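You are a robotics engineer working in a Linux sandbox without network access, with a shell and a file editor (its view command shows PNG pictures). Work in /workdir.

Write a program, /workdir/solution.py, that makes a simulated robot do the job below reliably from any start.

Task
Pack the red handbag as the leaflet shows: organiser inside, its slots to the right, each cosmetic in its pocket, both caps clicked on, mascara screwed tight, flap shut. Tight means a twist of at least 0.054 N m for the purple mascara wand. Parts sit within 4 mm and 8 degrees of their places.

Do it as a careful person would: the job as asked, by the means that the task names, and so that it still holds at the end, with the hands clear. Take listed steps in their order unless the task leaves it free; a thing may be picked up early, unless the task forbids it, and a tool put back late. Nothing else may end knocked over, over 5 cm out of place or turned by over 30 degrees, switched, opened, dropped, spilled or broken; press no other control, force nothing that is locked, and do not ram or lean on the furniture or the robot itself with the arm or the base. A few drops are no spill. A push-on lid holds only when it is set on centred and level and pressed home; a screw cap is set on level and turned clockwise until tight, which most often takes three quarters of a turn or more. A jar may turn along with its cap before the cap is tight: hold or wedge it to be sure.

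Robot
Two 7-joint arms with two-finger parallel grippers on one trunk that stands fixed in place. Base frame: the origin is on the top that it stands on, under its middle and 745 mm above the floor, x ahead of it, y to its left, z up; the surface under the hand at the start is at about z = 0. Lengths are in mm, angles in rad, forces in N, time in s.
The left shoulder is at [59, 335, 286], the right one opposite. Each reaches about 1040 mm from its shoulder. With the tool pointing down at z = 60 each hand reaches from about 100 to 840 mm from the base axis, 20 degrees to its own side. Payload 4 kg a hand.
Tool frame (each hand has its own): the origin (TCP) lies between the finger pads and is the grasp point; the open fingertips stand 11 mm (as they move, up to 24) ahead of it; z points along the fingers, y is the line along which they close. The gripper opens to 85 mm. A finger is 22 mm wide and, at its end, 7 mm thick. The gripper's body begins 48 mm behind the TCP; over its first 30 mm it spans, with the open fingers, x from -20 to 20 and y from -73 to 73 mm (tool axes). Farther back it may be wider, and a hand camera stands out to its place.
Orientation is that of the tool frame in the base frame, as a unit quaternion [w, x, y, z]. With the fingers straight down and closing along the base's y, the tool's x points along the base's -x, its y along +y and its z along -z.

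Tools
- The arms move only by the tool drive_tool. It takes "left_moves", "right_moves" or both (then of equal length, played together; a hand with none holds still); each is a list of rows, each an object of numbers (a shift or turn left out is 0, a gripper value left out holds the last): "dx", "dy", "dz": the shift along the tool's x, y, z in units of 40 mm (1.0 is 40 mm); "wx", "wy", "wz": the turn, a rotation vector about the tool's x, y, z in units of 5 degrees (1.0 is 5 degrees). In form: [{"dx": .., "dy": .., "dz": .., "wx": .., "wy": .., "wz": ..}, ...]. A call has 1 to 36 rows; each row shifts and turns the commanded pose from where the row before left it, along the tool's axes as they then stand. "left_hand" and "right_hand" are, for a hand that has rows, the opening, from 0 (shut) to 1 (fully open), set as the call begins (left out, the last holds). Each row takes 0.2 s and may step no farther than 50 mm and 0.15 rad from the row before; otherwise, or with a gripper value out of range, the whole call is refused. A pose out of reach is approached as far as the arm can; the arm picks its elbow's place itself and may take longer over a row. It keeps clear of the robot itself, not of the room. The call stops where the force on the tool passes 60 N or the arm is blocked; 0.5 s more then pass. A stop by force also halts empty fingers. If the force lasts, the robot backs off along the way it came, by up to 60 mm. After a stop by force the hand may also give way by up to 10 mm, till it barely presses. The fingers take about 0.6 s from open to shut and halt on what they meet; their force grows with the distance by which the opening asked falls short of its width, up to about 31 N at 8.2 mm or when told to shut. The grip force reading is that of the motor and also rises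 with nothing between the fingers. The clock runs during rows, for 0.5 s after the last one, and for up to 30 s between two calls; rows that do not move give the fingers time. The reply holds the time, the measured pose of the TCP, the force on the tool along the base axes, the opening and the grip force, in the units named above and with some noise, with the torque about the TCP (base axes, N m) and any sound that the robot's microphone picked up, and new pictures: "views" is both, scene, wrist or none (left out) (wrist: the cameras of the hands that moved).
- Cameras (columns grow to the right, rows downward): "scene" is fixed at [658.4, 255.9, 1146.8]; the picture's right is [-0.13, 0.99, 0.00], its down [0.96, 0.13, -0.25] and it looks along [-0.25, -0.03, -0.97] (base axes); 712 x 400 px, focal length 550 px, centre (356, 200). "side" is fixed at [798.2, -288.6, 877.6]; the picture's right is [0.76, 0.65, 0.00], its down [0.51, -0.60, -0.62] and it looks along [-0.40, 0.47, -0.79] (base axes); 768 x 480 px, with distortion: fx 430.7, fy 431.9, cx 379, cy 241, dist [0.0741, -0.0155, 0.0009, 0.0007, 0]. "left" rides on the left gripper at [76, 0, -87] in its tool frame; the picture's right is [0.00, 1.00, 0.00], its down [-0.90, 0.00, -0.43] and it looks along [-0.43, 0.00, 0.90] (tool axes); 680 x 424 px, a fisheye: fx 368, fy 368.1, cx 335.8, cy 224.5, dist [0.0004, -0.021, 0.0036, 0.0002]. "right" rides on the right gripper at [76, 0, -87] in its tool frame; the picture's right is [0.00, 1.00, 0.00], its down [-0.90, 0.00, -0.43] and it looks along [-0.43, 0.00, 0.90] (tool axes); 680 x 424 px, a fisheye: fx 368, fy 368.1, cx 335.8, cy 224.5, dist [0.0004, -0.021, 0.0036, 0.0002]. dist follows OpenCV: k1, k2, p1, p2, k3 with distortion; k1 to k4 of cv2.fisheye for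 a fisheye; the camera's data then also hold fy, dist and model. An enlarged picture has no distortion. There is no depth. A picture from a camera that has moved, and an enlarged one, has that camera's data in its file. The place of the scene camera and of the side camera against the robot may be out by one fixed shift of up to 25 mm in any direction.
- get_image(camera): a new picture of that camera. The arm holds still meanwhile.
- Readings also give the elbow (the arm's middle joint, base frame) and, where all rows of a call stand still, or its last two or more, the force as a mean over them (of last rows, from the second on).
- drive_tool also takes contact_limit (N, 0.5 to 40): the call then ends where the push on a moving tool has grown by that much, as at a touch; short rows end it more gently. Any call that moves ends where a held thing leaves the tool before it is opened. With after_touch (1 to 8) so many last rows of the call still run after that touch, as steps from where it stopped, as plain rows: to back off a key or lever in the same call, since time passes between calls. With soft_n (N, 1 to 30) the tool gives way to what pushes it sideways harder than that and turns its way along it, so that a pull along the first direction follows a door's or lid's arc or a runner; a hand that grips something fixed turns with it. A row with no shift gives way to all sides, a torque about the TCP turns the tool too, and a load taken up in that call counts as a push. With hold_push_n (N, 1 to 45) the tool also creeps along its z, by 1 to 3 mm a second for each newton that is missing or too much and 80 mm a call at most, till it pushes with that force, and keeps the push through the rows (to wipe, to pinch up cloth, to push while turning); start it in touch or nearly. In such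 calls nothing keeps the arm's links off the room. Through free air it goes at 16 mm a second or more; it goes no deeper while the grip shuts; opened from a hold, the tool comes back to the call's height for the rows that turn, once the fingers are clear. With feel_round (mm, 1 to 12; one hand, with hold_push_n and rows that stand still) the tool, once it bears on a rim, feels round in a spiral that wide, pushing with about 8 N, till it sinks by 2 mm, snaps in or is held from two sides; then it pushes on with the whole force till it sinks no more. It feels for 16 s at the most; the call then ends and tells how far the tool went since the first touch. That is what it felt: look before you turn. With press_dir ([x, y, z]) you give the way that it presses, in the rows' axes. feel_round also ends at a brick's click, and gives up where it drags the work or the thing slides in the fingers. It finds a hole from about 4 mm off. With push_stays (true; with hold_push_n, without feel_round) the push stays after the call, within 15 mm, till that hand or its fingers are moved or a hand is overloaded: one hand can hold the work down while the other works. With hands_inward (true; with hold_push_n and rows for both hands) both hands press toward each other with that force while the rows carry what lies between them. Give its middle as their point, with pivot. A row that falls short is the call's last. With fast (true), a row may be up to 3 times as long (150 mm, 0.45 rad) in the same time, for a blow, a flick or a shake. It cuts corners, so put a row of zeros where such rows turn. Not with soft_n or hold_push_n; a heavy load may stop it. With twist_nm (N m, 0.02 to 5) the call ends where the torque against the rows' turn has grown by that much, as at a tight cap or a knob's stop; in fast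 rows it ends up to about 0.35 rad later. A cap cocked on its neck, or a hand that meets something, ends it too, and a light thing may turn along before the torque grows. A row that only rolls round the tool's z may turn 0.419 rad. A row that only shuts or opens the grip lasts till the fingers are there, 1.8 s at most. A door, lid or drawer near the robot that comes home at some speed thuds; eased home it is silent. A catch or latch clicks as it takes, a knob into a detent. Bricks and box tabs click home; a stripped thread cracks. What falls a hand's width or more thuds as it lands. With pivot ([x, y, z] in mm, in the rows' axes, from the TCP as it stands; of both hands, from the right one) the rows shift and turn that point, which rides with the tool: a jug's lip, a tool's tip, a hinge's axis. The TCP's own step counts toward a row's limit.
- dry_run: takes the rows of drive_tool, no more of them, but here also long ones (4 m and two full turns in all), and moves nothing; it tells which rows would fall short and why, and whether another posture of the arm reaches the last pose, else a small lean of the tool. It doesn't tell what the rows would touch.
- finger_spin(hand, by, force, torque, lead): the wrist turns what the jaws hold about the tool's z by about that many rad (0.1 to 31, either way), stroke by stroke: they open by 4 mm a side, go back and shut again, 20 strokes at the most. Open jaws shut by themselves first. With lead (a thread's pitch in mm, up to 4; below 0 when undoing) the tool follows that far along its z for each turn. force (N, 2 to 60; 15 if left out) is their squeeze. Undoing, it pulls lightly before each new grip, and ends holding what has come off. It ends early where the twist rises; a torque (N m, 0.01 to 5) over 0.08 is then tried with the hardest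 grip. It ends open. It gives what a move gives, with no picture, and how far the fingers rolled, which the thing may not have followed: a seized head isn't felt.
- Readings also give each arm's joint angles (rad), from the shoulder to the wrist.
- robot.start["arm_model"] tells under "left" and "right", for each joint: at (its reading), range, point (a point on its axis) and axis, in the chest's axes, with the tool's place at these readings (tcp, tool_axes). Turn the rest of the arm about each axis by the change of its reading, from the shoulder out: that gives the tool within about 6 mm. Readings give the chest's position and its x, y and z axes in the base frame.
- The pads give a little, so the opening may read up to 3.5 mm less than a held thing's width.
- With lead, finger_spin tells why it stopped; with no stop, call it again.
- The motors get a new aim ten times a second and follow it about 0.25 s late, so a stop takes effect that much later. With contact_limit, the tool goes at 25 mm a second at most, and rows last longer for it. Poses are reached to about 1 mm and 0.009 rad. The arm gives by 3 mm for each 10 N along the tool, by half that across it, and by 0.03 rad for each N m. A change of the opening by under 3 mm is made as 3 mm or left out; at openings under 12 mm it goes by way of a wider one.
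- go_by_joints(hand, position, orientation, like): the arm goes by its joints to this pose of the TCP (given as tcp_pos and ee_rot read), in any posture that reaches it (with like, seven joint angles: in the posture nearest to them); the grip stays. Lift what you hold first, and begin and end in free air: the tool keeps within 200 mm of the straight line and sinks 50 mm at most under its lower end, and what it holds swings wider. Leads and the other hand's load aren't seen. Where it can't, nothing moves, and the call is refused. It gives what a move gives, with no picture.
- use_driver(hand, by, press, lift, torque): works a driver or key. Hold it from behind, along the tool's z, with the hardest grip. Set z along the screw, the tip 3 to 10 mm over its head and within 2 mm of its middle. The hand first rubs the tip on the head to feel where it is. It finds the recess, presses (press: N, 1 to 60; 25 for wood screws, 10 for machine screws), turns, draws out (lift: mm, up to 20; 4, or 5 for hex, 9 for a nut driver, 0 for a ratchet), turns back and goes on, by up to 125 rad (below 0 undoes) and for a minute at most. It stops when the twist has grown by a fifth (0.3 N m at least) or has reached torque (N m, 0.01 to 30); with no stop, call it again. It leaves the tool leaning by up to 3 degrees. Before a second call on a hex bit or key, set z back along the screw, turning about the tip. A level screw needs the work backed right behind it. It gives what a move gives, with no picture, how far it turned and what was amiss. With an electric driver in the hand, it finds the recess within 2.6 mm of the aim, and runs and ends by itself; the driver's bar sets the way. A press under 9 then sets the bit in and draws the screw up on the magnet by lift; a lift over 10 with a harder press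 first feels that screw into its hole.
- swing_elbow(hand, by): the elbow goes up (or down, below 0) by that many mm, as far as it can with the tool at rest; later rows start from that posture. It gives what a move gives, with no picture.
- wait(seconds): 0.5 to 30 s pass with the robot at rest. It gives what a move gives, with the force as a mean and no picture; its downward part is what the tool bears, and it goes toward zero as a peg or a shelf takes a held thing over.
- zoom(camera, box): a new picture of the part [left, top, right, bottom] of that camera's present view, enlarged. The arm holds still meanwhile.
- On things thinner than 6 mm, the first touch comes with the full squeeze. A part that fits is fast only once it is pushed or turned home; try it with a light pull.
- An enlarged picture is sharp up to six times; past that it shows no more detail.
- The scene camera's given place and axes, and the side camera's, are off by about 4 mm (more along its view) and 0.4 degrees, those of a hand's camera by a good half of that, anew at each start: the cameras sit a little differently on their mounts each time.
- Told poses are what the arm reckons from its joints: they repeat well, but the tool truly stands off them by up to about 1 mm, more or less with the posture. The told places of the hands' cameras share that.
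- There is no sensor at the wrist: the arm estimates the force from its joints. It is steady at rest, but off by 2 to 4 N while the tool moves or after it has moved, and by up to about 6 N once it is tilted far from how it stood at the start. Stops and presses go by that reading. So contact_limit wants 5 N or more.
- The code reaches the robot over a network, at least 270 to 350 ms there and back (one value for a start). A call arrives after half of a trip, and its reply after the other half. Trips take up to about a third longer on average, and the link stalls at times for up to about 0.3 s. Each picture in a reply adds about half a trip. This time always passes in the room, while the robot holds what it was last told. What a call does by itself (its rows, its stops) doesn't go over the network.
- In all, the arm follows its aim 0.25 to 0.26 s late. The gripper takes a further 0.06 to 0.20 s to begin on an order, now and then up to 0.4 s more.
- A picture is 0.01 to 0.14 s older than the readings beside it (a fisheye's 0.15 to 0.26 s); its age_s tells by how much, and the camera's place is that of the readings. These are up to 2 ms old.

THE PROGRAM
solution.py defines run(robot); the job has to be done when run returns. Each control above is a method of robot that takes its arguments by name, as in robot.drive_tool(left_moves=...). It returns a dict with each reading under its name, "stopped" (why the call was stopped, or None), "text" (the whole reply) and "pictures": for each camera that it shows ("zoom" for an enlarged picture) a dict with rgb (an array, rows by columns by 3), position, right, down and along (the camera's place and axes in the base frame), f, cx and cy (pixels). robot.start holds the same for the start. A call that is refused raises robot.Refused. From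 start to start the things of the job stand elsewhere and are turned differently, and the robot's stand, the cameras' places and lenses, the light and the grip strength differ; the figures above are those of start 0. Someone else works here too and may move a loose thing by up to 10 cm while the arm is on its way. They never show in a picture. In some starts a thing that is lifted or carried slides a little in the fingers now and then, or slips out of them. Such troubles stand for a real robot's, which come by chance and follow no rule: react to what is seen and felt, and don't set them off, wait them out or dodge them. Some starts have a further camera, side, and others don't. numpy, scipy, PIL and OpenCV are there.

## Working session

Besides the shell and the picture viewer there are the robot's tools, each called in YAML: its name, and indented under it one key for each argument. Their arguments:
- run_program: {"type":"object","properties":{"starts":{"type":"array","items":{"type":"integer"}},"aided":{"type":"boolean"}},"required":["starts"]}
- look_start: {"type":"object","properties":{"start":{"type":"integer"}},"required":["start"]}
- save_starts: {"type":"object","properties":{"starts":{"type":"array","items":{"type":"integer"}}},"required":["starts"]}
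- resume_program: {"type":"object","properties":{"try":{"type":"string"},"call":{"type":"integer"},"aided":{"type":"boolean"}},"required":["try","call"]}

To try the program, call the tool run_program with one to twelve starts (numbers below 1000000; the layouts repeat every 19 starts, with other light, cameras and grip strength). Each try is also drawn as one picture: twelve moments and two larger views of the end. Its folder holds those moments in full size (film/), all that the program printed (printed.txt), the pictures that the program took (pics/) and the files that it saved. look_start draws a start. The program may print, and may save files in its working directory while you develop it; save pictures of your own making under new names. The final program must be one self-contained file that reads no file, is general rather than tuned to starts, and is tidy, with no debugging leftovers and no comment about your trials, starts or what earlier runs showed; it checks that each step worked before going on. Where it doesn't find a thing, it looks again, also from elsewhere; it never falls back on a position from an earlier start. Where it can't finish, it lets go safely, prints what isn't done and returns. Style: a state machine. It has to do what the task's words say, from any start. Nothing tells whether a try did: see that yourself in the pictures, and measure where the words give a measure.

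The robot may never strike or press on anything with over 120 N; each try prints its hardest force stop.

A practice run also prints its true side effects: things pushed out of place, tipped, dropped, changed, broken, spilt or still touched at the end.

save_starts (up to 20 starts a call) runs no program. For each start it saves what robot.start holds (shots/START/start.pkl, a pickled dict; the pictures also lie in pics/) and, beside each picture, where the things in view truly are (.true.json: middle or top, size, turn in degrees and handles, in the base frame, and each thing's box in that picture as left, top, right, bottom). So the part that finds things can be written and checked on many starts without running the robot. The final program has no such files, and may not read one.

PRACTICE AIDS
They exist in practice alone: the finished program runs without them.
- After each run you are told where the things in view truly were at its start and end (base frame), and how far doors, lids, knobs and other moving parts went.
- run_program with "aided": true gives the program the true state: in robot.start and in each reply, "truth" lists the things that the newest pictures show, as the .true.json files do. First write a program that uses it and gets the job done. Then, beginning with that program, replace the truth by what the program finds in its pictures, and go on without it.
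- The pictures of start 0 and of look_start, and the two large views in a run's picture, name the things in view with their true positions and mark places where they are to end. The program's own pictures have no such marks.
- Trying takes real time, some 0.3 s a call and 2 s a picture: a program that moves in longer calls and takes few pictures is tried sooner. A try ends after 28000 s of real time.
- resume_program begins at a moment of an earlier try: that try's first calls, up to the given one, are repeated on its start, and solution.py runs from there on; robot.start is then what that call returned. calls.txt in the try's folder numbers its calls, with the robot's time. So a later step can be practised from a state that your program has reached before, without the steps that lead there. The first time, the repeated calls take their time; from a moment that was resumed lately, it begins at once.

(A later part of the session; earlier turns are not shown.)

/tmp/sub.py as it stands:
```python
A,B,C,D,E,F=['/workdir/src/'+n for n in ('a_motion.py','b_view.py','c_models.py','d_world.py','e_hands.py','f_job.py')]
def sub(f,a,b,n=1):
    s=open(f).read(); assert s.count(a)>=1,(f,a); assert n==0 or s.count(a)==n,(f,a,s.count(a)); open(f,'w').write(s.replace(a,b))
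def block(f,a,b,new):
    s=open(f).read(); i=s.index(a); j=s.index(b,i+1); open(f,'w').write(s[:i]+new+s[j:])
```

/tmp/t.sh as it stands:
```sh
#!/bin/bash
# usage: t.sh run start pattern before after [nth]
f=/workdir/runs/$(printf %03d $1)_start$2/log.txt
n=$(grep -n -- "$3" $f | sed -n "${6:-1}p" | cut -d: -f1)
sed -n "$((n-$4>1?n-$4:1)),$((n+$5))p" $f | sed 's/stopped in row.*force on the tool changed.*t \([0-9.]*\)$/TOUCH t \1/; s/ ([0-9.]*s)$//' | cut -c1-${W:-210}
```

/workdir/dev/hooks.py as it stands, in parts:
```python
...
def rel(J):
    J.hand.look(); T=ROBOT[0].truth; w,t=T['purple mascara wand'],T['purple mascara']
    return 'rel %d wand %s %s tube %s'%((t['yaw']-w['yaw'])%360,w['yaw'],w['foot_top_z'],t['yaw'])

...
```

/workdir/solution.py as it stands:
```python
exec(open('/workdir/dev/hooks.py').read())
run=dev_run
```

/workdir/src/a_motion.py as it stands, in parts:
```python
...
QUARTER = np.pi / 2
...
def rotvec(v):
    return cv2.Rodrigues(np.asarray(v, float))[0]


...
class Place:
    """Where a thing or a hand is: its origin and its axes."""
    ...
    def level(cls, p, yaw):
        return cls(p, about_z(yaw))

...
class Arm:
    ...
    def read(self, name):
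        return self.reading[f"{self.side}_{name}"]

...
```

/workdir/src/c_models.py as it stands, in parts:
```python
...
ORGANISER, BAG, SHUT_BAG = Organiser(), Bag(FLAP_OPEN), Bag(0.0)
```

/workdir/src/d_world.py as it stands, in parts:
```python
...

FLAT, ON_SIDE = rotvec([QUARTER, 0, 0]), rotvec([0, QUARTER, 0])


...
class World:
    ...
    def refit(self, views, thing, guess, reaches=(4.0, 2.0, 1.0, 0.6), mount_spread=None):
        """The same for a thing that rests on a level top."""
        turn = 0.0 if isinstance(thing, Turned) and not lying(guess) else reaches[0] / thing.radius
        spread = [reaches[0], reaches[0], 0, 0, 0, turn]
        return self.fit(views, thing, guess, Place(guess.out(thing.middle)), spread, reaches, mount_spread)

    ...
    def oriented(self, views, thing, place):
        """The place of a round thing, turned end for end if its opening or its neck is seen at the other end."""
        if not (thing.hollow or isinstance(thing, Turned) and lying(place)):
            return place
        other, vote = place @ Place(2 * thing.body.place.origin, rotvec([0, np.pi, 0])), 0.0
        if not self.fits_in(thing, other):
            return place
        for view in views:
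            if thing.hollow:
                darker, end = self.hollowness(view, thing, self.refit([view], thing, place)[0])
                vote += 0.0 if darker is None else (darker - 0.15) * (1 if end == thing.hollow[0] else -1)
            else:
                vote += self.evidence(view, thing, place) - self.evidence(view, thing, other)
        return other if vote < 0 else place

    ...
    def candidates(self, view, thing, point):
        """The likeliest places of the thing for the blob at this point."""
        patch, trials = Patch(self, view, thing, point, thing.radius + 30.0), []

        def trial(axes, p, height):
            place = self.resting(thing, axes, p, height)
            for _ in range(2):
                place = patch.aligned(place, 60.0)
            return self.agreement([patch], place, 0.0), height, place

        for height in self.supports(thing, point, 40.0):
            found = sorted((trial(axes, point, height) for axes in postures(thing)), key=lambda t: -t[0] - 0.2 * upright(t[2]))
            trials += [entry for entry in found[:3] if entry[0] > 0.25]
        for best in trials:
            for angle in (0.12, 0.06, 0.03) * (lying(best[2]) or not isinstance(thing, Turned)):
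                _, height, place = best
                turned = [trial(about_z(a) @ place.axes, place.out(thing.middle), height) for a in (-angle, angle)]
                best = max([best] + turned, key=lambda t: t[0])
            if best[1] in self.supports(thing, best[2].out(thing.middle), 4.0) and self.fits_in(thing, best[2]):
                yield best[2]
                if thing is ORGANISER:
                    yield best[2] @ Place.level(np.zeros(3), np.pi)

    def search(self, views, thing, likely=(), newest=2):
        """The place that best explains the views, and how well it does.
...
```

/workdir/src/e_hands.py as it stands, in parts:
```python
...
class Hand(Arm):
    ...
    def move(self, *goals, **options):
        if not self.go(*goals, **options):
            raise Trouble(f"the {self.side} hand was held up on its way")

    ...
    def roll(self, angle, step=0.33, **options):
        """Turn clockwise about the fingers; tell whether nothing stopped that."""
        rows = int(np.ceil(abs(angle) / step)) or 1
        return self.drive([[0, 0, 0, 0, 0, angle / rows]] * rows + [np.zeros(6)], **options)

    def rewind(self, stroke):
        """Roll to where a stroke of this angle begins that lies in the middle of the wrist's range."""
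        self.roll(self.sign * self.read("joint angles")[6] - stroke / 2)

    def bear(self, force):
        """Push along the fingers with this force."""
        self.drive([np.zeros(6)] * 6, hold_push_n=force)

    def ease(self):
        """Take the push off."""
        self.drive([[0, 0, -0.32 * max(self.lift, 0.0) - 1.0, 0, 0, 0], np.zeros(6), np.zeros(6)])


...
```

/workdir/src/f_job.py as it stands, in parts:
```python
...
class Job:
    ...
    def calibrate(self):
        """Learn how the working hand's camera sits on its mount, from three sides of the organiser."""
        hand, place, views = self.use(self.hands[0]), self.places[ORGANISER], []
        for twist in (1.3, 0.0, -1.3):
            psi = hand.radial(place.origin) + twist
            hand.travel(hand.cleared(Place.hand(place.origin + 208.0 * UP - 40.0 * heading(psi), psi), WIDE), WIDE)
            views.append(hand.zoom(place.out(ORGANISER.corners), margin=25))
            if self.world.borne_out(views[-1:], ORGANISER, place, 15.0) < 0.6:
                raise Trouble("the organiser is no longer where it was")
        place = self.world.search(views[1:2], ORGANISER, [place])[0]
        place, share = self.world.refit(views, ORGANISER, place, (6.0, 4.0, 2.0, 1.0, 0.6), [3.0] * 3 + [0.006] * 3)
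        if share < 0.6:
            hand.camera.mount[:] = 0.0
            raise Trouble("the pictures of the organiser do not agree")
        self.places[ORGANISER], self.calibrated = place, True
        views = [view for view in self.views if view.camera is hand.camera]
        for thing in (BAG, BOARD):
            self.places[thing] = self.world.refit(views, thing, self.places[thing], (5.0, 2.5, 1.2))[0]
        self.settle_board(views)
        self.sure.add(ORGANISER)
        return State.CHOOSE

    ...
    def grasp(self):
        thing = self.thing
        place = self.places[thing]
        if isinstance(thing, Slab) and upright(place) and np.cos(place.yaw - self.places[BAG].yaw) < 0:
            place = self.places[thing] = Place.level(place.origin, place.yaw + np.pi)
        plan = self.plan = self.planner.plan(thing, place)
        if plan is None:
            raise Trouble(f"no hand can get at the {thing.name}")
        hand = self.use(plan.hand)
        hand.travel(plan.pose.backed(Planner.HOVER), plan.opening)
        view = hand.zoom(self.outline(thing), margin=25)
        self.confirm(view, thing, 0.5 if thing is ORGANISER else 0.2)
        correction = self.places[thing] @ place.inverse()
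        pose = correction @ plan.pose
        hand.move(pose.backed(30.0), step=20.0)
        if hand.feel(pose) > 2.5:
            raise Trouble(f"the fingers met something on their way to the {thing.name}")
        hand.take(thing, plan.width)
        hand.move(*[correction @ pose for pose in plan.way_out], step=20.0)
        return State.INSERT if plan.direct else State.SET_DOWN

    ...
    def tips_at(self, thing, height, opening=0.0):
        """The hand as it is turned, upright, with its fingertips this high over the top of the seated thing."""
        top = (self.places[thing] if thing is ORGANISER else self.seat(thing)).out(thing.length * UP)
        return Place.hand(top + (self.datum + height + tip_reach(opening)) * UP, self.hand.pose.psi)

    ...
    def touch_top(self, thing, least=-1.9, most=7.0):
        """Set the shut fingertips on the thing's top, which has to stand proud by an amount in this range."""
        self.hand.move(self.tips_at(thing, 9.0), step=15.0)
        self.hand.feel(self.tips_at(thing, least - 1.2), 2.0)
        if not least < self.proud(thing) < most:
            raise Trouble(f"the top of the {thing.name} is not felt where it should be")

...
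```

```bash
cd /workdir; cat > /tmp/e4.py <<'E'
exec(open('/tmp/sub.py').read())
sub(D,'''        """The place of a round thing, turned end for end if its opening or its neck is seen at the other end."""
''','''        """The thing's place, turned end for end if its pockets, its opening or its neck are seen at the other end."""
        if thing is ORGANISER:
            return max((place, place @ ABOUT_TURN),
                       key=lambda way: sum(self.refit([view], thing, way, (8.0, 4.0, 2.5, 1.2))[1] for view in views))
''')
sub(D,'best[2] @ Place.level(np.zeros(3), np.pi)','best[2] @ ABOUT_TURN')
sub(D,'''FLAT, ON_SIDE = rotvec([QUARTER, 0, 0]), rotvec([0, QUARTER, 0])
''','''FLAT, ON_SIDE, ABOUT_TURN = rotvec([QUARTER, 0, 0]), rotvec([0, QUARTER, 0]), Place.level(np.zeros(3), np.pi)
''')
sub(F,'''        place = self.world.search(views[1:2], ORGANISER, [place])[0]
''','''        place = self.world.oriented(views + self.views, ORGANISER, self.world.search(views[1:2], ORGANISER, [place])[0])
''')
sub(F,'''Place.level(place.origin, place.yaw + np.pi)''','''place @ ABOUT_TURN''')
E
python3 /tmp/e4.py; grep -n "TROUBLE" runs/045_start{77,81,83}/log.txt; W=200 /tmp/t.sh 45 80 TROUBLE 8 22 4 | grep -v "shot" | sed 's/ E \[[^]]*\]//'; grep -c "" /dev/null; grep -h "twist_nm" runs/045*/log.txt | sed "s/.*twist_nm': \([0-9.]*\)}.*\] *\(stopped in row [0-9]*\)\?.*/\1 \2/" | paste -sd' ' | sed 's/stopped in row /r/g'
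```

```text
runs/045_start77/log.txt:235:!! TROUBLE the lipstick cap slipped out of the fingers
runs/045_start81/log.txt:49:!! TROUBLE the organiser is no longer where it was
runs/045_start83/log.txt:512:!! TROUBLE the serum slipped out of the fingers
 #138 drive l 7 {'left_hand': 0.39} [305.0, 18.7, 188.5] F [-2.0, 0.4, 3.1] op 31.5   t 286.5
 #139 drive l 4  [304.2, 18.6, 97.6] F [-1.6, -0.9, 2.6] op 31.5   t 288.2
    refit lipstick [273.3  50.4  31.5] LY -44 share 0.86 moved [-1.   1.2  0. ] TRUE [272.0, 52.0, 31.0] 46.0 t90 ov034
 #141 drive l 4  [284.4, 40.3, 70.4] F [-2.0, -3.4, 3.2] op 31.5   t 290.5
 #142 drive l 9 {'contact_limit': 6.0} [268.5, 55.1, 48.5] F [-1.3, -2.2, 1.9] op 31.1   t 293.1
 #143 drive l 1 {'left_hand': 0.0} [268.7, 54.9, 48.7] F [-0.5, -2.0, 2.0] op 18.5   t 294.5
 #144 drive l 8  [269.0, 54.6, 117.4] F [-3.5, -2.1, 1.2] op 0.0 stopped in row 4 (left hand): the held thing left the tool; the commanded pose is now the measured one stopped in row
!! TROUBLE the lipstick slipped out of the fingers
== RECOVER lipstick call 144 t 296.0
 #145 drive l 6  [289.0, 34.6, 174.9] F [-1.8, -1.2, 0.8] op 0.0   t 298.1
== FIND lipstick call 145 t 298.1
 #146 drive l 2  [288.9, 34.9, 189.8] F [-2.2, -0.8, 0.6] op 0.0   t 299.5
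 #147 drive l 11 {'left_hand': 1.0} [216.6, 107.6, 334.2] F [0.0, -1.4, 0.3] op 85.0   t 302.7
    BEHIND 123
    search lipstick -> lipstick [273.8  51.5  31.5] LY -44 0.84 TRUE [272.0, 51.0, 32.0] 46.0 t90
 #149 drive l 7 {'left_hand': 1.0} [352.2, 1.5, 182.9] F [-0.7, -1.2, 1.0] op 85.0   t 306.4
 #151 drive l 21 {'left_hand': 1.0} [115.0, 102.2, 184.1] F [0.1, -1.2, 0.2] op 85.0   t 312.4
    search lipstick -> lipstick [272.9  50.1  31.5] LY -44 0.92 TRUE [272.0, 51.0, 32.0] 46.0 t90
    refit lipstick [272.9  50.2  31.5] LY -44 share 0.44 moved [0.1 0.2 0. ] TRUE [272.0, 51.0, 32.0] 46.0 t90 ov035
== GRASP lipstick call 152 t 312.4
    plan lipstick left cost 2.30 direct False tcp [263.  60.  50.] psi -44 axis [-0.34  0.33 -0.88] open 33 out 1 landing lipstick [254.7  69.5  57.5] 138.4
 #153 drive l 2  [115.2, 102.4, 187.8] F [-0.4, -1.0, -0.1] op 85.0   t 316.7
 #154 drive l 19 {'left_hand': 0.39} [287.2, 36.2, 189.1] F [-5.1, -1.4, 2.6] op 32.9   t 321.5
 #155 drive l 3  [286.7, 36.9, 111.9] F [-1.4, -2.7, 2.7] op 32.9   t 322.9
    refit lipstick [273.   50.4  31.5] LY -44 share 0.89 moved [0.1 0.1 0. ] TRUE [272.0, 51.0, 32.0] 46.0 t90 ov036
 #157 drive l 3  [273.0, 49.9, 76.8] F [-1.8, -2.6, 3.3] op 32.9   t 324.9
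0
0.14 r2 0.13 r2 0.14 r3 0.13 r1 0.14 r2 0.13 r2 0.14 r3 0.13 r3 0.14 r5 0.13 r2 0.14  0.13 r2 0.12 r2 0.14 r2 0.13 r1 0.14 r7 0.13 r1 0.14 r3 0.13 r2 0.14 r4 0.13 r2 0.14 r2 0.13 r2 0.14 r2 0.13 r2
```

```bash
cd /workdir; cat > dev/sol_rel.py <<'E'
exec(open('/workdir/dev/hooks.py').read())
_ti=Job.tighten
def tighten(self):
    r=_ti(self); h=self.hand; a=rel(self)
    h.rewind(2.4); self.touch_top(WAND); h.bear(32.); h.roll(1.2,0.2,hold_push_n=32.); h.ease(); h.move(self.tips_at(WAND,14.),step=15.)
    log('    REL',a,'->',rel(self)); return r
Job.tighten=tighten
run=dev_run
E
cp dev/sol_rel.py solution.py; python3 -c "
exec(open('/workdir/solution.py').read())"
```

```text
(no output)
```

run_program:
  starts: [82,87,88,89,90,91,92,93,94,95,96,97]
  aided: true

```text
start 82: the program ran to its end; ended at 778 s after 391 calls; force stops 0; side effects: none; picture: runs/046_start82/film.png
truly, at the start (base frame, mm): red handbag middle [347.0, 312.0, 80.0], turned 86.0 degrees; beige organiser middle [225.0, 61.0, 72.0], turned 86.0 degrees; gold lipstick middle [446.0, -86.0, 36.0], turned -36.0 degrees; purple mascara middle [345.0, 51.0, 41.0], turned 86.0 degrees; teal perfume spray middle [514.0, 305.0, 40.0], turned -71.0 degrees; orange serum bottle middle [420.0, 507.0, 69.0], turned 86.0 degrees; pink highlighter carton middle [312.0, 535.0, 46.0], turned 86.0 degrees; black blusher compact middle [317.0, 614.0, 40.0], turned 86.0 degrees; gold lipstick cap middle [420.0, -24.0, 31.0], turned 86.0 degrees; purple mascara wand middle [424.0, 46.0, 70.0], turned 86.0 degrees; teal perfume cap middle [429.0, 116.0, 35.0], turned 86.0 degrees; steel wand stand middle [424.0, 46.0, 49.0], turned 86.0 degrees; red handbag flap middle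 [237.0, 319.0, 163.0], turned to 172.0 degrees (shut 0.0, open 172.0); white work board middle [337.0, 312.0, 11.0], turned 86.0 degrees
truly, at the end (base frame, mm): red handbag middle [348.0, 312.0, 80.0], turned 86.0 degrees; beige organiser middle [350.0, 311.0, 78.0], turned 86.0 degrees; gold lipstick middle [344.0, 215.0, 71.0], turned -10.0 degrees; purple mascara middle [346.0, 247.0, 66.0], turned 129.0 degrees; teal perfume spray middle [348.0, 281.0, 75.0], turned -69.0 degrees; orange serum bottle middle [352.0, 345.0, 82.0], turned 89.0 degrees; pink highlighter carton middle [355.0, 380.0, 71.0], turned 86.0 degrees; black blusher compact middle [357.0, 412.0, 65.0], turned 86.0 degrees; gold lipstick cap middle [344.0, 215.0, 90.0], turned 100.0 degrees; purple mascara wand middle [346.0, 247.0, 91.0], turned 116.0 degrees; teal perfume cap middle [348.0, 281.0, 108.0], turned 85.0 degrees; red handbag flap middle [369.0, 310.0, 126.0], turned to -0.0 degrees (shut 0.0, open 172.0); handbag leaflet middle [-37.0, 626.0, 133.0], turned 92.0 degrees
truly, parts that move: red handbag flap turns from 0 (shut) to 172 (open) degrees: 172 at the start, -0 to 172 on the way, -0 at the end
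The handbag is packed and shut.

start 87: the program ran to its end; ended at 783 s after 410 calls; force stops 0; side effects: none; picture: runs/046_start87/film.png
truly, at the start (base frame, mm): red handbag middle [337.0, 303.0, 80.0], turned 86.0 degrees; beige organiser middle [215.0, 53.0, 72.0], turned 86.0 degrees; gold lipstick middle [473.0, -77.0, 36.0], turned 103.0 degrees; purple mascara middle [335.0, 43.0, 41.0], turned 86.0 degrees; teal perfume spray middle [340.0, 113.0, 50.0], turned 86.0 degrees; orange serum bottle middle [411.0, 499.0, 69.0], turned 86.0 degrees; pink highlighter carton middle [302.0, 526.0, 46.0], turned 86.0 degrees; black blusher compact middle [308.0, 606.0, 40.0], turned 86.0 degrees; gold lipstick cap middle [410.0, -33.0, 31.0], turned 86.0 degrees; purple mascara wand middle [415.0, 37.0, 70.0], turned 86.0 degrees; teal perfume cap middle [420.0, 107.0, 35.0], turned 86.0 degrees; steel wand stand middle [415.0, 37.0, 49.0], turned 86.0 degrees; red handbag flap middle [228.0, 310.0, 163.0], turned to 172.0 degrees (shut 0.0, open 172.0); white work board middle [327.0, 304.0, 11.0], turned 86.0 degrees
truly, at the end (base frame, mm): red handbag middle [338.0, 303.0, 80.0], turned 86.0 degrees; beige organiser middle [339.0, 305.0, 78.0], turned 86.0 degrees; gold lipstick middle [333.0, 209.0, 71.0], turned 120.0 degrees; purple mascara middle [335.0, 241.0, 66.0], turned 116.0 degrees; teal perfume spray middle [337.0, 273.0, 75.0], turned 86.0 degrees; orange serum bottle middle [341.0, 338.0, 82.0], turned 71.0 degrees; pink highlighter carton middle [345.0, 373.0, 71.0], turned 86.0 degrees; black blusher compact middle [347.0, 405.0, 65.0], turned 86.0 degrees; gold lipstick cap middle [333.0, 209.0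, 90.0], turned 113.0 degrees; purple mascara wand middle [335.0, 241.0, 91.0], turned 103.0 degrees; teal perfume cap middle [337.0, 273.0, 108.0], turned 73.0 degrees; red handbag flap middle [359.0, 302.0, 126.0], turned to -0.0 degrees (shut 0.0, open 172.0); handbag leaflet middle [-35.0, 609.0, 133.0], turned 86.0 degrees
truly, parts that move: red handbag flap turns from 0 (shut) to 172 (open) degrees: 172 at the start, -0 to 172 on the way, -0 at the end
grasp: the perfume cap is not between the fingers
grasp: the lipstick cap slipped out of the fingers
grasp: the serum slipped out of the fingers
The handbag is packed and shut.

start 88: the program ran to its end; ended at 809 s after 407 calls; force stops 0; side effects: none; picture: runs/046_start88/film.png
truly, at the start (base frame, mm): red handbag middle [360.0, 290.0, 80.0], turned 90.0 degrees; beige organiser middle [255.0, 32.0, 72.0], turned 90.0 degrees; gold lipstick middle [403.0, -101.0, 36.0], turned 13.0 degrees; purple mascara middle [375.0, 30.0, 41.0], turned 90.0 degrees; teal perfume spray middle [375.0, 100.0, 50.0], turned 90.0 degrees; orange serum bottle middle [420.0, 490.0, 69.0], turned 90.0 degrees; pink highlighter carton middle [310.0, 510.0, 46.0], turned 90.0 degrees; black blusher compact middle [310.0, 590.0, 40.0], turned 90.0 degrees; gold lipstick cap middle [528.0, -66.0, 10.0], turned 32.0 degrees; purple mascara wand middle [455.0, 30.0, 70.0], turned 90.0 degrees; teal perfume cap middle [455.0, 100.0, 35.0], turned 90.0 degrees; steel wand stand middle [455.0, 30.0, 49.0], turned 90.0 degrees; red handbag flap middle [250.0, 290.0, 163.0], turned to 172.0 degrees (shut 0.0, open 172.0); white work board middle [350.0, 290.0, 11.0], turned 90.0 degrees
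truly, at the end (base frame, mm): red handbag middle [361.0, 290.0, 80.0], turned 90.0 degrees; beige organiser middle [362.0, 290.0, 78.0], turned 89.0 degrees; gold lipstick middle [361.0, 193.0, 71.0], turned 41.0 degrees; purple mascara middle [362.0, 227.0, 66.0], turned 23.0 degrees; teal perfume spray middle [362.0, 259.0, 75.0], turned 90.0 degrees; orange serum bottle middle [361.0, 323.0, 82.0], turned 89.0 degrees; pink highlighter carton middle [363.0, 360.0, 71.0], turned 90.0 degrees; black blusher compact middle [362.0, 391.0, 65.0], turned 90.0 degrees; gold lipstick cap middle [361.0, 193.0, 90.0], turned 88.0 degrees; purple mascara wand middle [362.0, 227.0, 91.0], turned -16.0 degrees; teal perfume cap middle [362.0, 259.0, 108.0], turned 89.0 degrees; handbag leaflet middle [6.0, 642.0, 133.0], turned 97.0 degrees; red handbag flap middle [382.0, 290.0, 126.0], turned to -0.0 degrees (shut 0.0, open 172.0)
truly, parts that move: red handbag flap turns from 0 (shut) to 172 (open) degrees: 172 at the start, -0 to 172 on the way, -0 at the end
The handbag is packed and shut.

start 89: the program ran to its end; ended at 815 s after 424 calls; force stops 0; side effects: none; picture: runs/046_start89/film.png
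truly, at the start (base frame, mm): red handbag middle [360.0, 290.0, 80.0], turned 90.0 degrees; beige organiser middle [255.0, 32.0, 72.0], turned 90.0 degrees; gold lipstick middle [472.0, -101.0, 36.0], turned 47.0 degrees; purple mascara middle [375.0, 30.0, 41.0], turned 90.0 degrees; teal perfume spray middle [177.0, 55.0, 40.0], turned -115.0 degrees; orange serum bottle middle [420.0, 490.0, 69.0], turned 90.0 degrees; pink highlighter carton middle [310.0, 510.0, 46.0], turned 90.0 degrees; black blusher compact middle [310.0, 590.0, 40.0], turned 90.0 degrees; gold lipstick cap middle [525.0, -61.0, 9.0], turned 6.0 degrees; purple mascara wand middle [455.0, 30.0, 70.0], turned 90.0 degrees; teal perfume cap middle [455.0, 100.0, 35.0], turned 90.0 degrees; red handbag flap middle [250.0, 290.0, 163.0], turned to 172.0 degrees (shut 0.0, open 172.0); steel wand stand middle [455.0, 30.0, 49.0], turned 90.0 degrees; white work board middle [350.0, 290.0, 11.0], turned 90.0 degrees
truly, at the end (base frame, mm): red handbag middle [361.0, 290.0, 80.0], turned 90.0 degrees; beige organiser middle [361.0, 292.0, 78.0], turned 90.0 degrees; gold lipstick middle [362.0, 196.0, 71.0], turned 79.0 degrees; purple mascara middle [362.0, 229.0, 66.0], turned 27.0 degrees; teal perfume spray middle [362.0, 261.0, 75.0], turned -117.0 degrees; orange serum bottle middle [362.0, 326.0, 82.0], turned 85.0 degrees; pink highlighter carton middle [362.0, 362.0, 71.0], turned 90.0 degrees; black blusher compact middle [362.0, 393.0, 65.0], turned 90.0 degrees; gold lipstick cap middle [362.0, 196.0, 90.0], turned 60.0 degrees; purple mascara wand middle [362.0, 229.0, 91.0], turned -12.0 degrees; teal perfume cap middle [362.0, 261.0, 108.0], turned 85.0 degrees; red handbag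 flap middle [381.0, 290.0, 126.0], turned to -0.0 degrees (shut 0.0, open 172.0); handbag leaflet middle [-24.0, 667.0, 133.0], turned 71.0 degrees
truly, parts that move: red handbag flap turns from 0 (shut) to 172 (open) degrees: 172 at the start, -0 to 172 on the way, -0 at the end
The handbag is packed and shut.

start 90: the program ran to its end; ended at 724 s after 389 calls; force stops 0; side effects: none; picture: runs/046_start90/film.png
truly, at the start (base frame, mm): red handbag middle [376.0, 329.0, 80.0], turned 89.0 degrees; beige organiser middle [267.0, 73.0, 72.0], turned 89.0 degrees; gold lipstick middle [385.0, -1.0, 46.0], turned 89.0 degrees; purple mascara middle [387.0, 69.0, 41.0], turned 89.0 degrees; teal perfume spray middle [492.0, -70.0, 40.0], turned 2.0 degrees; orange serum bottle middle [439.0, 528.0, 69.0], turned 89.0 degrees; pink highlighter carton middle [329.0, 550.0, 46.0], turned 89.0 degrees; black blusher compact middle [330.0, 630.0, 40.0], turned 89.0 degrees; gold lipstick cap middle [465.0, -2.0, 31.0], turned 89.0 degrees; purple mascara wand middle [467.0, 68.0, 70.0], turned 89.0 degrees; teal perfume cap middle [468.0, 138.0, 35.0], turned 89.0 degrees; red handbag flap middle [266.0, 331.0, 163.0], turned to 172.0 degrees (shut 0.0, open 172.0); steel wand stand middle [467.0, 68.0, 49.0], turned 89.0 degrees; white work board middle [366.0, 329.0, 11.0], turned 89.0 degrees
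truly, at the end (base frame, mm): red handbag middle [376.0, 329.0, 80.0], turned 89.0 degrees; beige organiser middle [377.0, 329.0, 78.0], turned 89.0 degrees; gold lipstick middle [375.0, 233.0, 71.0], turned 123.0 degrees; purple mascara middle [376.0, 266.0, 66.0], turned 122.0 degrees; teal perfume spray middle [377.0, 298.0, 75.0], turned 4.0 degrees; orange serum bottle middle [378.0, 363.0, 82.0], turned 97.0 degrees; pink highlighter carton middle [379.0, 398.0, 71.0], turned 89.0 degrees; black blusher compact middle [380.0, 431.0, 65.0], turned 89.0 degrees; gold lipstick cap middle [375.0, 233.0, 90.0], turned 103.0 degrees; purple mascara wand middle [376.0, 266.0, 91.0], turned 111.0 degrees; teal perfume cap middle [377.0, 298.0, 109.0], turned 89.0 degrees; red handbag flap middle [397.0, 329.0, 126.0], turned to -0.0 degrees (shut 0.0, open 172.0); handbag leaflet middle [14.0, 658.0, 133.0], turned 102.0 degrees
truly, parts that move: red handbag flap turns from 0 (shut) to 172 (open) degrees: 172 at the start, -0 to 172 on the way, -0 at the end
The handbag is packed and shut.

start 91: the program ran to its end; ended at 885 s after 421 calls; force stops 0; side effects: none; picture: runs/046_start91/film.png
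truly, at the start (base frame, mm): red handbag middle [315.0, 307.0, 80.0], turned 92.0 degrees; beige organiser middle [218.0, 45.0, 72.0], turned 92.0 degrees; gold lipstick middle [340.0, -23.0, 46.0], turned 92.0 degrees; purple mascara middle [338.0, 47.0, 41.0], turned 92.0 degrees; teal perfume spray middle [105.0, 89.0, 11.0], turned -106.0 degrees; orange serum bottle middle [369.0, 508.0, 69.0], turned 92.0 degrees; pink highlighter carton middle [258.0, 525.0, 46.0], turned 92.0 degrees; black blusher compact middle [256.0, 605.0, 40.0], turned 92.0 degrees; gold lipstick cap middle [420.0, -20.0, 31.0], turned 92.0 degrees; purple mascara wand middle [418.0, 50.0, 70.0], turned 92.0 degrees; teal perfume cap middle [416.0, 120.0, 35.0], turned 92.0 degrees; red handbag flap middle [205.0, 303.0, 163.0], turned to 172.0 degrees (shut 0.0, open 172.0); white work board middle [305.0, 306.0, 11.0], turned 92.0 degrees
truly, at the end (base frame, mm): red handbag middle [315.0, 307.0, 80.0], turned 92.0 degrees; beige organiser middle [316.0, 307.0, 78.0], turned 92.0 degrees; gold lipstick middle [319.0, 211.0, 71.0], turned 127.0 degrees; purple mascara middle [318.0, 244.0, 66.0], turned 153.0 degrees; teal perfume spray middle [317.0, 276.0, 75.0], turned -126.0 degrees; orange serum bottle middle [315.0, 340.0, 82.0], turned 98.0 degrees; pink highlighter carton middle [313.0, 377.0, 71.0], turned 92.0 degrees; black blusher compact middle [313.0, 408.0, 65.0], turned 93.0 degrees; gold lipstick cap middle [319.0, 211.0, 90.0], turned 123.0 degrees; purple mascara wand middle [318.0, 244.0, 91.0], turned 113.0 degrees; teal perfume cap middle [317.0, 276.0, 108.0], turned 92.0 degrees; red handbag flap middle [336.0, 307.0, 126.0], turned to -0.0 degrees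 (shut 0.0, open 172.0)
truly, parts that move: red handbag flap turns from 0 (shut) to 172 (open) degrees: 172 at the start, -0 to 172 on the way, -0 at the end
grasp: the perfume slipped out of the fingers
The handbag is packed and shut.

start 92: the program ran to its end; ended at 826 s after 411 calls; force stops 0; side effects: none; picture: runs/046_start92/film.png
truly, at the start (base frame, mm): red handbag middle [355.0, 291.0, 80.0], turned 89.0 degrees; beige organiser middle [244.0, 36.0, 72.0], turned 89.0 degrees; gold lipstick middle [494.0, -106.0, 36.0], turned -125.0 degrees; purple mascara middle [364.0, 31.0, 41.0], turned 89.0 degrees; teal perfume spray middle [514.0, 154.0, 40.0], turned 125.0 degrees; orange serum bottle middle [419.0, 490.0, 69.0], turned 89.0 degrees; pink highlighter carton middle [310.0, 512.0, 46.0], turned 89.0 degrees; black blusher compact middle [311.0, 592.0, 40.0], turned 89.0 degrees; gold lipstick cap middle [420.0, -101.0, 10.0], turned 124.0 degrees; purple mascara wand middle [444.0, 29.0, 70.0], turned 89.0 degrees; teal perfume cap middle [446.0, 99.0, 35.0], turned 89.0 degrees; steel wand stand middle [444.0, 29.0, 49.0], turned 89.0 degrees; red handbag flap middle [245.0, 294.0, 163.0], turned to 172.0 degrees (shut 0.0, open 172.0); white work board middle [345.0, 292.0, 11.0], turned 89.0 degrees
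truly, at the end (base frame, mm): red handbag middle [356.0, 291.0, 80.0], turned 89.0 degrees; beige organiser middle [357.0, 290.0, 78.0], turned 89.0 degrees; gold lipstick middle [355.0, 194.0, 71.0], turned -99.0 degrees; purple mascara middle [356.0, 227.0, 66.0], turned 152.0 degrees; teal perfume spray middle [357.0, 260.0, 75.0], turned 122.0 degrees; orange serum bottle middle [358.0, 324.0, 82.0], turned 89.0 degrees; pink highlighter carton middle [359.0, 360.0, 71.0], turned 89.0 degrees; black blusher compact middle [359.0, 391.0, 65.0], turned 89.0 degrees; gold lipstick cap middle [355.0, 194.0, 90.0], turned 112.0 degrees; purple mascara wand middle [356.0, 227.0, 91.0], turned 116.0 degrees; teal perfume cap middle [357.0, 260.0, 108.0], turned 89.0 degrees; red handbag flap middle [376.0, 291.0, 126.0], turned to -0.0 degrees (shut 0.0, open 172.0); handbag leaflet middle [-11.0, 672.0, 133.0], turned 97.0 degrees
truly, parts that move: red handbag flap turns from 0 (shut) to 172 (open) degrees: 172 at the start, -0 to 172 on the way, -0 at the end
The handbag is packed and shut.

start 93: the program ran to its end; ended at 818 s after 410 calls; force stops 0; side effects: none; picture: runs/046_start93/film.png
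truly, at the start (base frame, mm): red handbag middle [348.0, 287.0, 80.0], turned 89.0 degrees; beige organiser middle [240.0, 30.0, 72.0], turned 89.0 degrees; gold lipstick middle [359.0, -43.0, 46.0], turned 89.0 degrees; purple mascara middle [360.0, 27.0, 41.0], turned 89.0 degrees; teal perfume spray middle [361.0, 97.0, 50.0], turned 89.0 degrees; orange serum bottle middle [411.0, 486.0, 69.0], turned 89.0 degrees; pink highlighter carton middle [301.0, 507.0, 46.0], turned 89.0 degrees; black blusher compact middle [302.0, 587.0, 40.0], turned 89.0 degrees; gold lipstick cap middle [439.0, -44.0, 31.0], turned 89.0 degrees; purple mascara wand middle [440.0, 26.0, 70.0], turned 89.0 degrees; teal perfume cap middle [441.0, 96.0, 35.0], turned 89.0 degrees; steel wand stand middle [440.0, 26.0, 49.0], turned 89.0 degrees; red handbag flap middle [238.0, 288.0, 163.0], turned to 172.0 degrees (shut 0.0, open 172.0); white work board middle [338.0, 287.0, 11.0], turned 89.0 degrees
truly, at the end (base frame, mm): red handbag middle [349.0, 287.0, 80.0], turned 89.0 degrees; beige organiser middle [349.0, 288.0, 78.0], turned 89.0 degrees; gold lipstick middle [349.0, 192.0, 71.0], turned 124.0 degrees; purple mascara middle [349.0, 224.0, 66.0], turned 140.0 degrees; teal perfume spray middle [349.0, 257.0, 75.0], turned 89.0 degrees; orange serum bottle middle [350.0, 321.0, 82.0], turned 90.0 degrees; pink highlighter carton middle [349.0, 357.0, 71.0], turned 89.0 degrees; black blusher compact middle [351.0, 389.0, 65.0], turned 89.0 degrees; gold lipstick cap middle [349.0, 192.0, 90.0], turned -88.0 degrees; purple mascara wand middle [349.0, 224.0, 91.0], turned 103.0 degrees; teal perfume cap middle [350.0, 256.0, 109.0], turned 90.0 degrees; red handbag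 flap middle [370.0, 287.0, 126.0], turned to -0.0 degrees (shut 0.0, open 172.0); handbag leaflet middle [-29.0, 639.0, 133.0], turned 99.0 degrees
truly, parts that move: red handbag flap turns from 0 (shut) to 172 (open) degrees: 172 at the start, -0 to 172 on the way, -0 at the end
grasp: the lipstick cap slipped out of the fingers
The handbag is packed and shut.

start 94: the program ran to its end; ended at 876 s after 443 calls; force stops 0; side effects: none; picture: runs/046_start94/film.png
truly, at the start (base frame, mm): red handbag middle [360.0, 290.0, 80.0], turned 90.0 degrees; beige organiser middle [255.0, 32.0, 72.0], turned 90.0 degrees; gold lipstick middle [473.0, -105.0, 36.0], turned -103.0 degrees; purple mascara middle [375.0, 30.0, 41.0], turned 90.0 degrees; teal perfume spray middle [145.0, 258.0, 11.0], turned -88.0 degrees; orange serum bottle middle [420.0, 490.0, 69.0], turned 90.0 degrees; pink highlighter carton middle [310.0, 510.0, 46.0], turned 90.0 degrees; black blusher compact middle [310.0, 590.0, 40.0], turned 90.0 degrees; gold lipstick cap middle [528.0, -51.0, 10.0], turned -160.0 degrees; purple mascara wand middle [455.0, 30.0, 70.0], turned 90.0 degrees; teal perfume cap middle [455.0, 100.0, 35.0], turned 90.0 degrees; red handbag flap middle [250.0, 290.0, 163.0], turned to 172.0 degrees (shut 0.0, open 172.0); steel wand stand middle [455.0, 30.0, 49.0], turned 90.0 degrees; white work board middle [350.0, 290.0, 11.0], turned 90.0 degrees
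truly, at the end (base frame, mm): red handbag middle [361.0, 290.0, 80.0], turned 90.0 degrees; beige organiser middle [362.0, 290.0, 78.0], turned 89.0 degrees; gold lipstick middle [362.0, 194.0, 71.0], turned -78.0 degrees; purple mascara middle [362.0, 226.0, 66.0], turned 24.0 degrees; teal perfume spray middle [362.0, 260.0, 75.0], turned -145.0 degrees; orange serum bottle middle [363.0, 324.0, 82.0], turned 90.0 degrees; pink highlighter carton middle [363.0, 359.0, 71.0], turned 90.0 degrees; black blusher compact middle [363.0, 391.0, 65.0], turned 91.0 degrees; gold lipstick cap middle [362.0, 194.0, 90.0], turned -4.0 degrees; purple mascara wand middle [362.0, 226.0, 91.0], turned -13.0 degrees; teal perfume cap middle [362.0, 260.0, 108.0], turned 89.0 degrees; handbag leaflet middle [29.0, 620.0, 133.0], turned 82.0 degrees; red handbag flap middle [381.0, 290.0, 126.0], turned to -0.0 degrees (shut 0.0, open 172.0)
truly, parts that move: red handbag flap turns from 0 (shut) to 172 (open) degrees: 172 at the start, -0 to 172 on the way, -0 at the end
The handbag is packed and shut.

start 95: the program ran to its end; ended at 910 s after 456 calls; force stops 0; side effects: none; picture: runs/046_start95/film.png
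truly, at the start (base frame, mm): red handbag middle [355.0, 292.0, 80.0], turned 90.0 degrees; beige organiser middle [251.0, 34.0, 72.0], turned 90.0 degrees; gold lipstick middle [371.0, -38.0, 46.0], turned 90.0 degrees; purple mascara middle [371.0, 32.0, 41.0], turned 90.0 degrees; teal perfume spray middle [523.0, 239.0, 40.0], turned 43.0 degrees; orange serum bottle middle [415.0, 493.0, 69.0], turned 90.0 degrees; pink highlighter carton middle [305.0, 512.0, 46.0], turned 90.0 degrees; black blusher compact middle [305.0, 592.0, 40.0], turned 90.0 degrees; gold lipstick cap middle [463.0, -108.0, 10.0], turned 120.0 degrees; purple mascara wand middle [451.0, 33.0, 70.0], turned 90.0 degrees; teal perfume cap middle [451.0, 103.0, 35.0], turned 90.0 degrees; steel wand stand middle [451.0, 33.0, 49.0], turned 90.0 degrees; red handbag flap middle [245.0, 292.0, 163.0], turned to 172.0 degrees (shut 0.0, open 172.0); white work board middle [345.0, 292.0, 11.0], turned 90.0 degrees
truly, at the end (base frame, mm): red handbag middle [355.0, 292.0, 80.0], turned 91.0 degrees; beige organiser middle [355.0, 293.0, 78.0], turned 91.0 degrees; gold lipstick middle [356.0, 196.0, 71.0], turned 124.0 degrees; purple mascara middle [356.0, 229.0, 66.0], turned -5.0 degrees; teal perfume spray middle [356.0, 261.0, 75.0], turned 38.0 degrees; orange serum bottle middle [354.0, 325.0, 82.0], turned 89.0 degrees; pink highlighter carton middle [355.0, 362.0, 71.0], turned 91.0 degrees; black blusher compact middle [354.0, 393.0, 65.0], turned 91.0 degrees; gold lipstick cap middle [356.0, 196.0, 90.0], turned 133.0 degrees; purple mascara wand middle [356.0, 229.0, 91.0], turned -21.0 degrees; teal perfume cap middle [356.0, 261.0, 108.0], turned 90.0 degrees; handbag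 leaflet middle [40.0, 615.0, 133.0], turned 81.0 degrees; red handbag flap middle [376.0, 292.0, 126.0], turned to -0.0 degrees (shut 0.0, open 172.0)
truly, parts that move: red handbag flap turns from 0 (shut) to 172 (open) degrees: 172 at the start, -0 to 172 on the way, -0 at the end
grasp: the organiser slipped out of the fingers
grasp: the left hand was held up on its way
set_down: the lipstick cap slipped out of the fingers
The handbag is packed and shut.

start 96: the program ran to its end; ended at 208 s after 108 calls; force stops 0; side effects: none; picture: runs/046_start96/film.png
truly, at the start (base frame, mm): red handbag middle [374.0, 303.0, 80.0], turned 89.0 degrees; beige organiser middle [263.0, 48.0, 72.0], turned 89.0 degrees; gold lipstick middle [381.0, -27.0, 46.0], turned 89.0 degrees; purple mascara middle [383.0, 43.0, 41.0], turned 89.0 degrees; teal perfume spray middle [385.0, 113.0, 50.0], turned 89.0 degrees; orange serum bottle middle [439.0, 502.0, 69.0], turned 89.0 degrees; pink highlighter carton middle [329.0, 524.0, 46.0], turned 89.0 degrees; black blusher compact middle [331.0, 604.0, 40.0], turned 89.0 degrees; gold lipstick cap middle [461.0, -29.0, 31.0], turned 89.0 degrees; purple mascara wand middle [463.0, 41.0, 70.0], turned 89.0 degrees; teal perfume cap middle [464.0, 111.0, 35.0], turned 89.0 degrees; red handbag flap middle [264.0, 306.0, 163.0], turned to 172.0 degrees (shut 0.0, open 172.0); steel wand stand middle [463.0, 41.0, 49.0], turned 89.0 degrees; white work board middle [364.0, 303.0, 11.0], turned 89.0 degrees
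truly, at the end (base frame, mm): red handbag middle [374.0, 303.0, 80.0], turned 89.0 degrees; beige organiser middle [376.0, 303.0, 78.0], turned 89.0 degrees; gold lipstick middle [381.0, -27.0, 46.0], turned 89.0 degrees; purple mascara middle [298.0, 47.0, 30.0], turned -51.0 degrees; teal perfume spray middle [375.0, 272.0, 75.0], turned 87.0 degrees; orange serum bottle middle [439.0, 502.0, 69.0], turned 89.0 degrees; pink highlighter carton middle [329.0, 524.0, 46.0], turned 89.0 degrees; black blusher compact middle [331.0, 604.0, 40.0], turned 89.0 degrees; gold lipstick cap middle [461.0, -29.0, 31.0], turned 89.0 degrees; purple mascara wand middle [463.0, 41.0, 70.0], turned 89.0 degrees; teal perfume cap middle [464.0, 111.0, 35.0], turned 89.0 degrees; red handbag flap middle [264.0, 306.0, 163.0], turned to 172.0 degrees (shut 0.0, open 172.0); handbag leaflet middle [3.0, 657.0, 133.0], turned 100.0 degrees
truly, parts that move: red handbag flap turns from 0 (shut) to 172 (open) degrees: 172 at the start, 172 to 172 on the way, 172 at the end
insert: the mascara slipped out of the fingers
set_down: go_by_joints was refused: it found no way there; nothing moved
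set_down: go_by_joints was refused: it found no way there; nothing moved
set_down: go_by_joints was refused: it found no way there; nothing moved
set_down: go_by_joints was refused: it found no way there; nothing moved
set_down: go_by_joints was refused: it found no way there; nothing moved
set_down: go_by_joints was refused: it found no way there; nothing moved
set_down: go_by_joints was refused: it found no way there; nothing moved
Not done: mascara, lipstick, perfume cap, lipstick cap, mascara wand, blusher compact, highlighter carton, serum, flap.

start 97: the program ran to its end; ended at 872 s after 435 calls; force stops 0; side effects: none; picture: runs/046_start97/film.png
truly, at the start (base frame, mm): red handbag middle [366.0, 314.0, 80.0], turned 91.0 degrees; beige organiser middle [264.0, 55.0, 72.0], turned 91.0 degrees; gold lipstick middle [385.0, -15.0, 46.0], turned 91.0 degrees; purple mascara middle [384.0, 55.0, 41.0], turned 91.0 degrees; teal perfume spray middle [383.0, 125.0, 50.0], turned 91.0 degrees; orange serum bottle middle [423.0, 515.0, 69.0], turned 91.0 degrees; pink highlighter carton middle [313.0, 534.0, 46.0], turned 91.0 degrees; black blusher compact middle [312.0, 614.0, 40.0], turned 91.0 degrees; gold lipstick cap middle [481.0, -76.0, 10.0], turned -66.0 degrees; purple mascara wand middle [464.0, 56.0, 70.0], turned 91.0 degrees; teal perfume cap middle [463.0, 126.0, 35.0], turned 91.0 degrees; steel wand stand middle [464.0, 56.0, 49.0], turned 91.0 degrees; red handbag flap middle [256.0, 313.0, 163.0], turned to 172.0 degrees (shut 0.0, open 172.0); white work board middle [356.0, 314.0, 11.0], turned 91.0 degrees
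truly, at the end (base frame, mm): red handbag middle [366.0, 314.0, 80.0], turned 91.0 degrees; beige organiser middle [366.0, 313.0, 78.0], turned 90.0 degrees; gold lipstick middle [368.0, 216.0, 71.0], turned 125.0 degrees; purple mascara middle [367.0, 249.0, 66.0], turned 138.0 degrees; teal perfume spray middle [367.0, 281.0, 75.0], turned 90.0 degrees; orange serum bottle middle [366.0, 346.0, 82.0], turned 90.0 degrees; pink highlighter carton middle [367.0, 382.0, 71.0], turned 90.0 degrees; black blusher compact middle [365.0, 414.0, 65.0], turned 91.0 degrees; gold lipstick cap middle [368.0, 216.0, 90.0], turned 62.0 degrees; purple mascara wand middle [367.0, 249.0, 91.0], turned 125.0 degrees; teal perfume cap middle [367.0, 281.0, 109.0], turned 91.0 degrees; red handbag flap middle [387.0, 315.0, 126.0], turned to -0.0 degrees (shut 0.0, open 172.0); handbag leaflet middle [-5.0, 620.0, 133.0], turned 85.0 degrees
truly, parts that move: red handbag flap turns from 0 (shut) to 172 (open) degrees: 172 at the start, -0 to 172 on the way, -0 at the end
grasp: the organiser is no longer where it was
grasp: no hand can get at the lipstick cap
The handbag is packed and shut.
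```

```bash
cd /workdir; wc -l src/*.py dev/*.py; ls runs | tail -15; grep REL runs/046_start*/log.txt | cut -c1-200; cat /tmp/t.sh; cat /tmp/sub.py
```

```text
   302 src/a_motion.py
   190 src/b_view.py
   207 src/c_models.py
   296 src/d_world.py
   328 src/e_hands.py
   555 src/f_job.py
    69 dev/base.py
     3 dev/build.py
    25 dev/cam.py
    55 dev/dv.py
    30 dev/exp.py
   119 dev/hooks.py
    19 dev/kin.py
    18 dev/m1.py
    13 dev/m2.py
     9 dev/m3.py
    18 dev/mont.py
     2 dev/sol_dev.py
     8 dev/sol_rel.py
    30 dev/tr.py
  2296 total
045_start84
045_start85
045_start86
046_start82
046_start87
046_start88
046_start89
046_start90
046_start91
046_start92
046_start93
046_start94
046_start95
046_start96
046_start97
runs/046_start82/log.txt:    REL rel 12 wand -175.0 [49.0, 132.0] tube -163.0 -> rel 13 wand 116.0 [49.0, 132.0] tube 129.0
runs/046_start87/log.txt:    REL rel 13 wand 172.0 [49.0, 132.0] tube -175.0 -> rel 12 wand 104.0 [49.0, 132.0] tube 116.0
runs/046_start88/log.txt:    REL rel 39 wand 53.0 [49.0, 132.0] tube 92.0 -> rel 39 wand -15.0 [49.0, 132.0] tube 24.0
runs/046_start89/log.txt:    REL rel 39 wand 57.0 [49.0, 132.0] tube 96.0 -> rel 38 wand -11.0 [49.0, 132.0] tube 27.0
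runs/046_start90/log.txt:    REL rel 11 wand -180.0 [49.0, 132.0] tube -169.0 -> rel 11 wand 112.0 [49.0, 132.0] tube 123.0
runs/046_start91/log.txt:    REL rel 40 wand -178.0 [49.0, 132.0] tube -138.0 -> rel 39 wand 114.0 [49.0, 132.0] tube 153.0
runs/046_start92/log.txt:    REL rel 37 wand -175.0 [49.0, 132.0] tube -138.0 -> rel 37 wand 117.0 [49.0, 132.0] tube 154.0
runs/046_start93/log.txt:    REL rel 38 wand 171.0 [49.0, 132.0] tube -151.0 -> rel 37 wand 103.0 [49.0, 132.0] tube 140.0
runs/046_start94/log.txt:    REL rel 37 wand 55.0 [49.0, 132.0] tube 92.0 -> rel 37 wand -12.0 [49.0, 132.0] tube 25.0
runs/046_start95/log.txt:    REL rel 16 wand 48.0 [49.0, 132.0] tube 64.0 -> rel 15 wand -20.0 [49.0, 132.0] tube -5.0
runs/046_start97/log.txt:    REL rel 13 wand -166.0 [49.0, 132.0] tube -153.0 -> rel 13 wand 126.0 [49.0, 132.0] tube 139.0
#!/bin/bash
# usage: t.sh run start pattern before after [nth]
f=/workdir/runs/$(printf %03d $1)_start$2/log.txt
n=$(grep -n -- "$3" $f | sed -n "${6:-1}p" | cut -d: -f1)
sed -n "$((n-$4>1?n-$4:1)),$((n+$5))p" $f | sed 's/stopped in row.*force on the tool changed.*t \([0-9.]*\)$/TOUCH t \1/; s/ ([0-9.]*s)$//' | cut -c1-${W:-210}
A,B,C,D,E,F=['/workdir/src/'+n for n in ('a_motion.py','b_view.py','c_models.py','d_world.py','e_hands.py','f_job.py')]
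def sub(f,a,b,n=1):
    s=open(f).read(); assert s.count(a)>=1,(f,a); assert n==0 or s.count(a)==n,(f,a,s.count(a)); open(f,'w').write(s.replace(a,b))
def block(f,a,b,new):
    s=open(f).read(); i=s.index(a); j=s.index(b,i+1); open(f,'w').write(s[:i]+new+s[j:])
```

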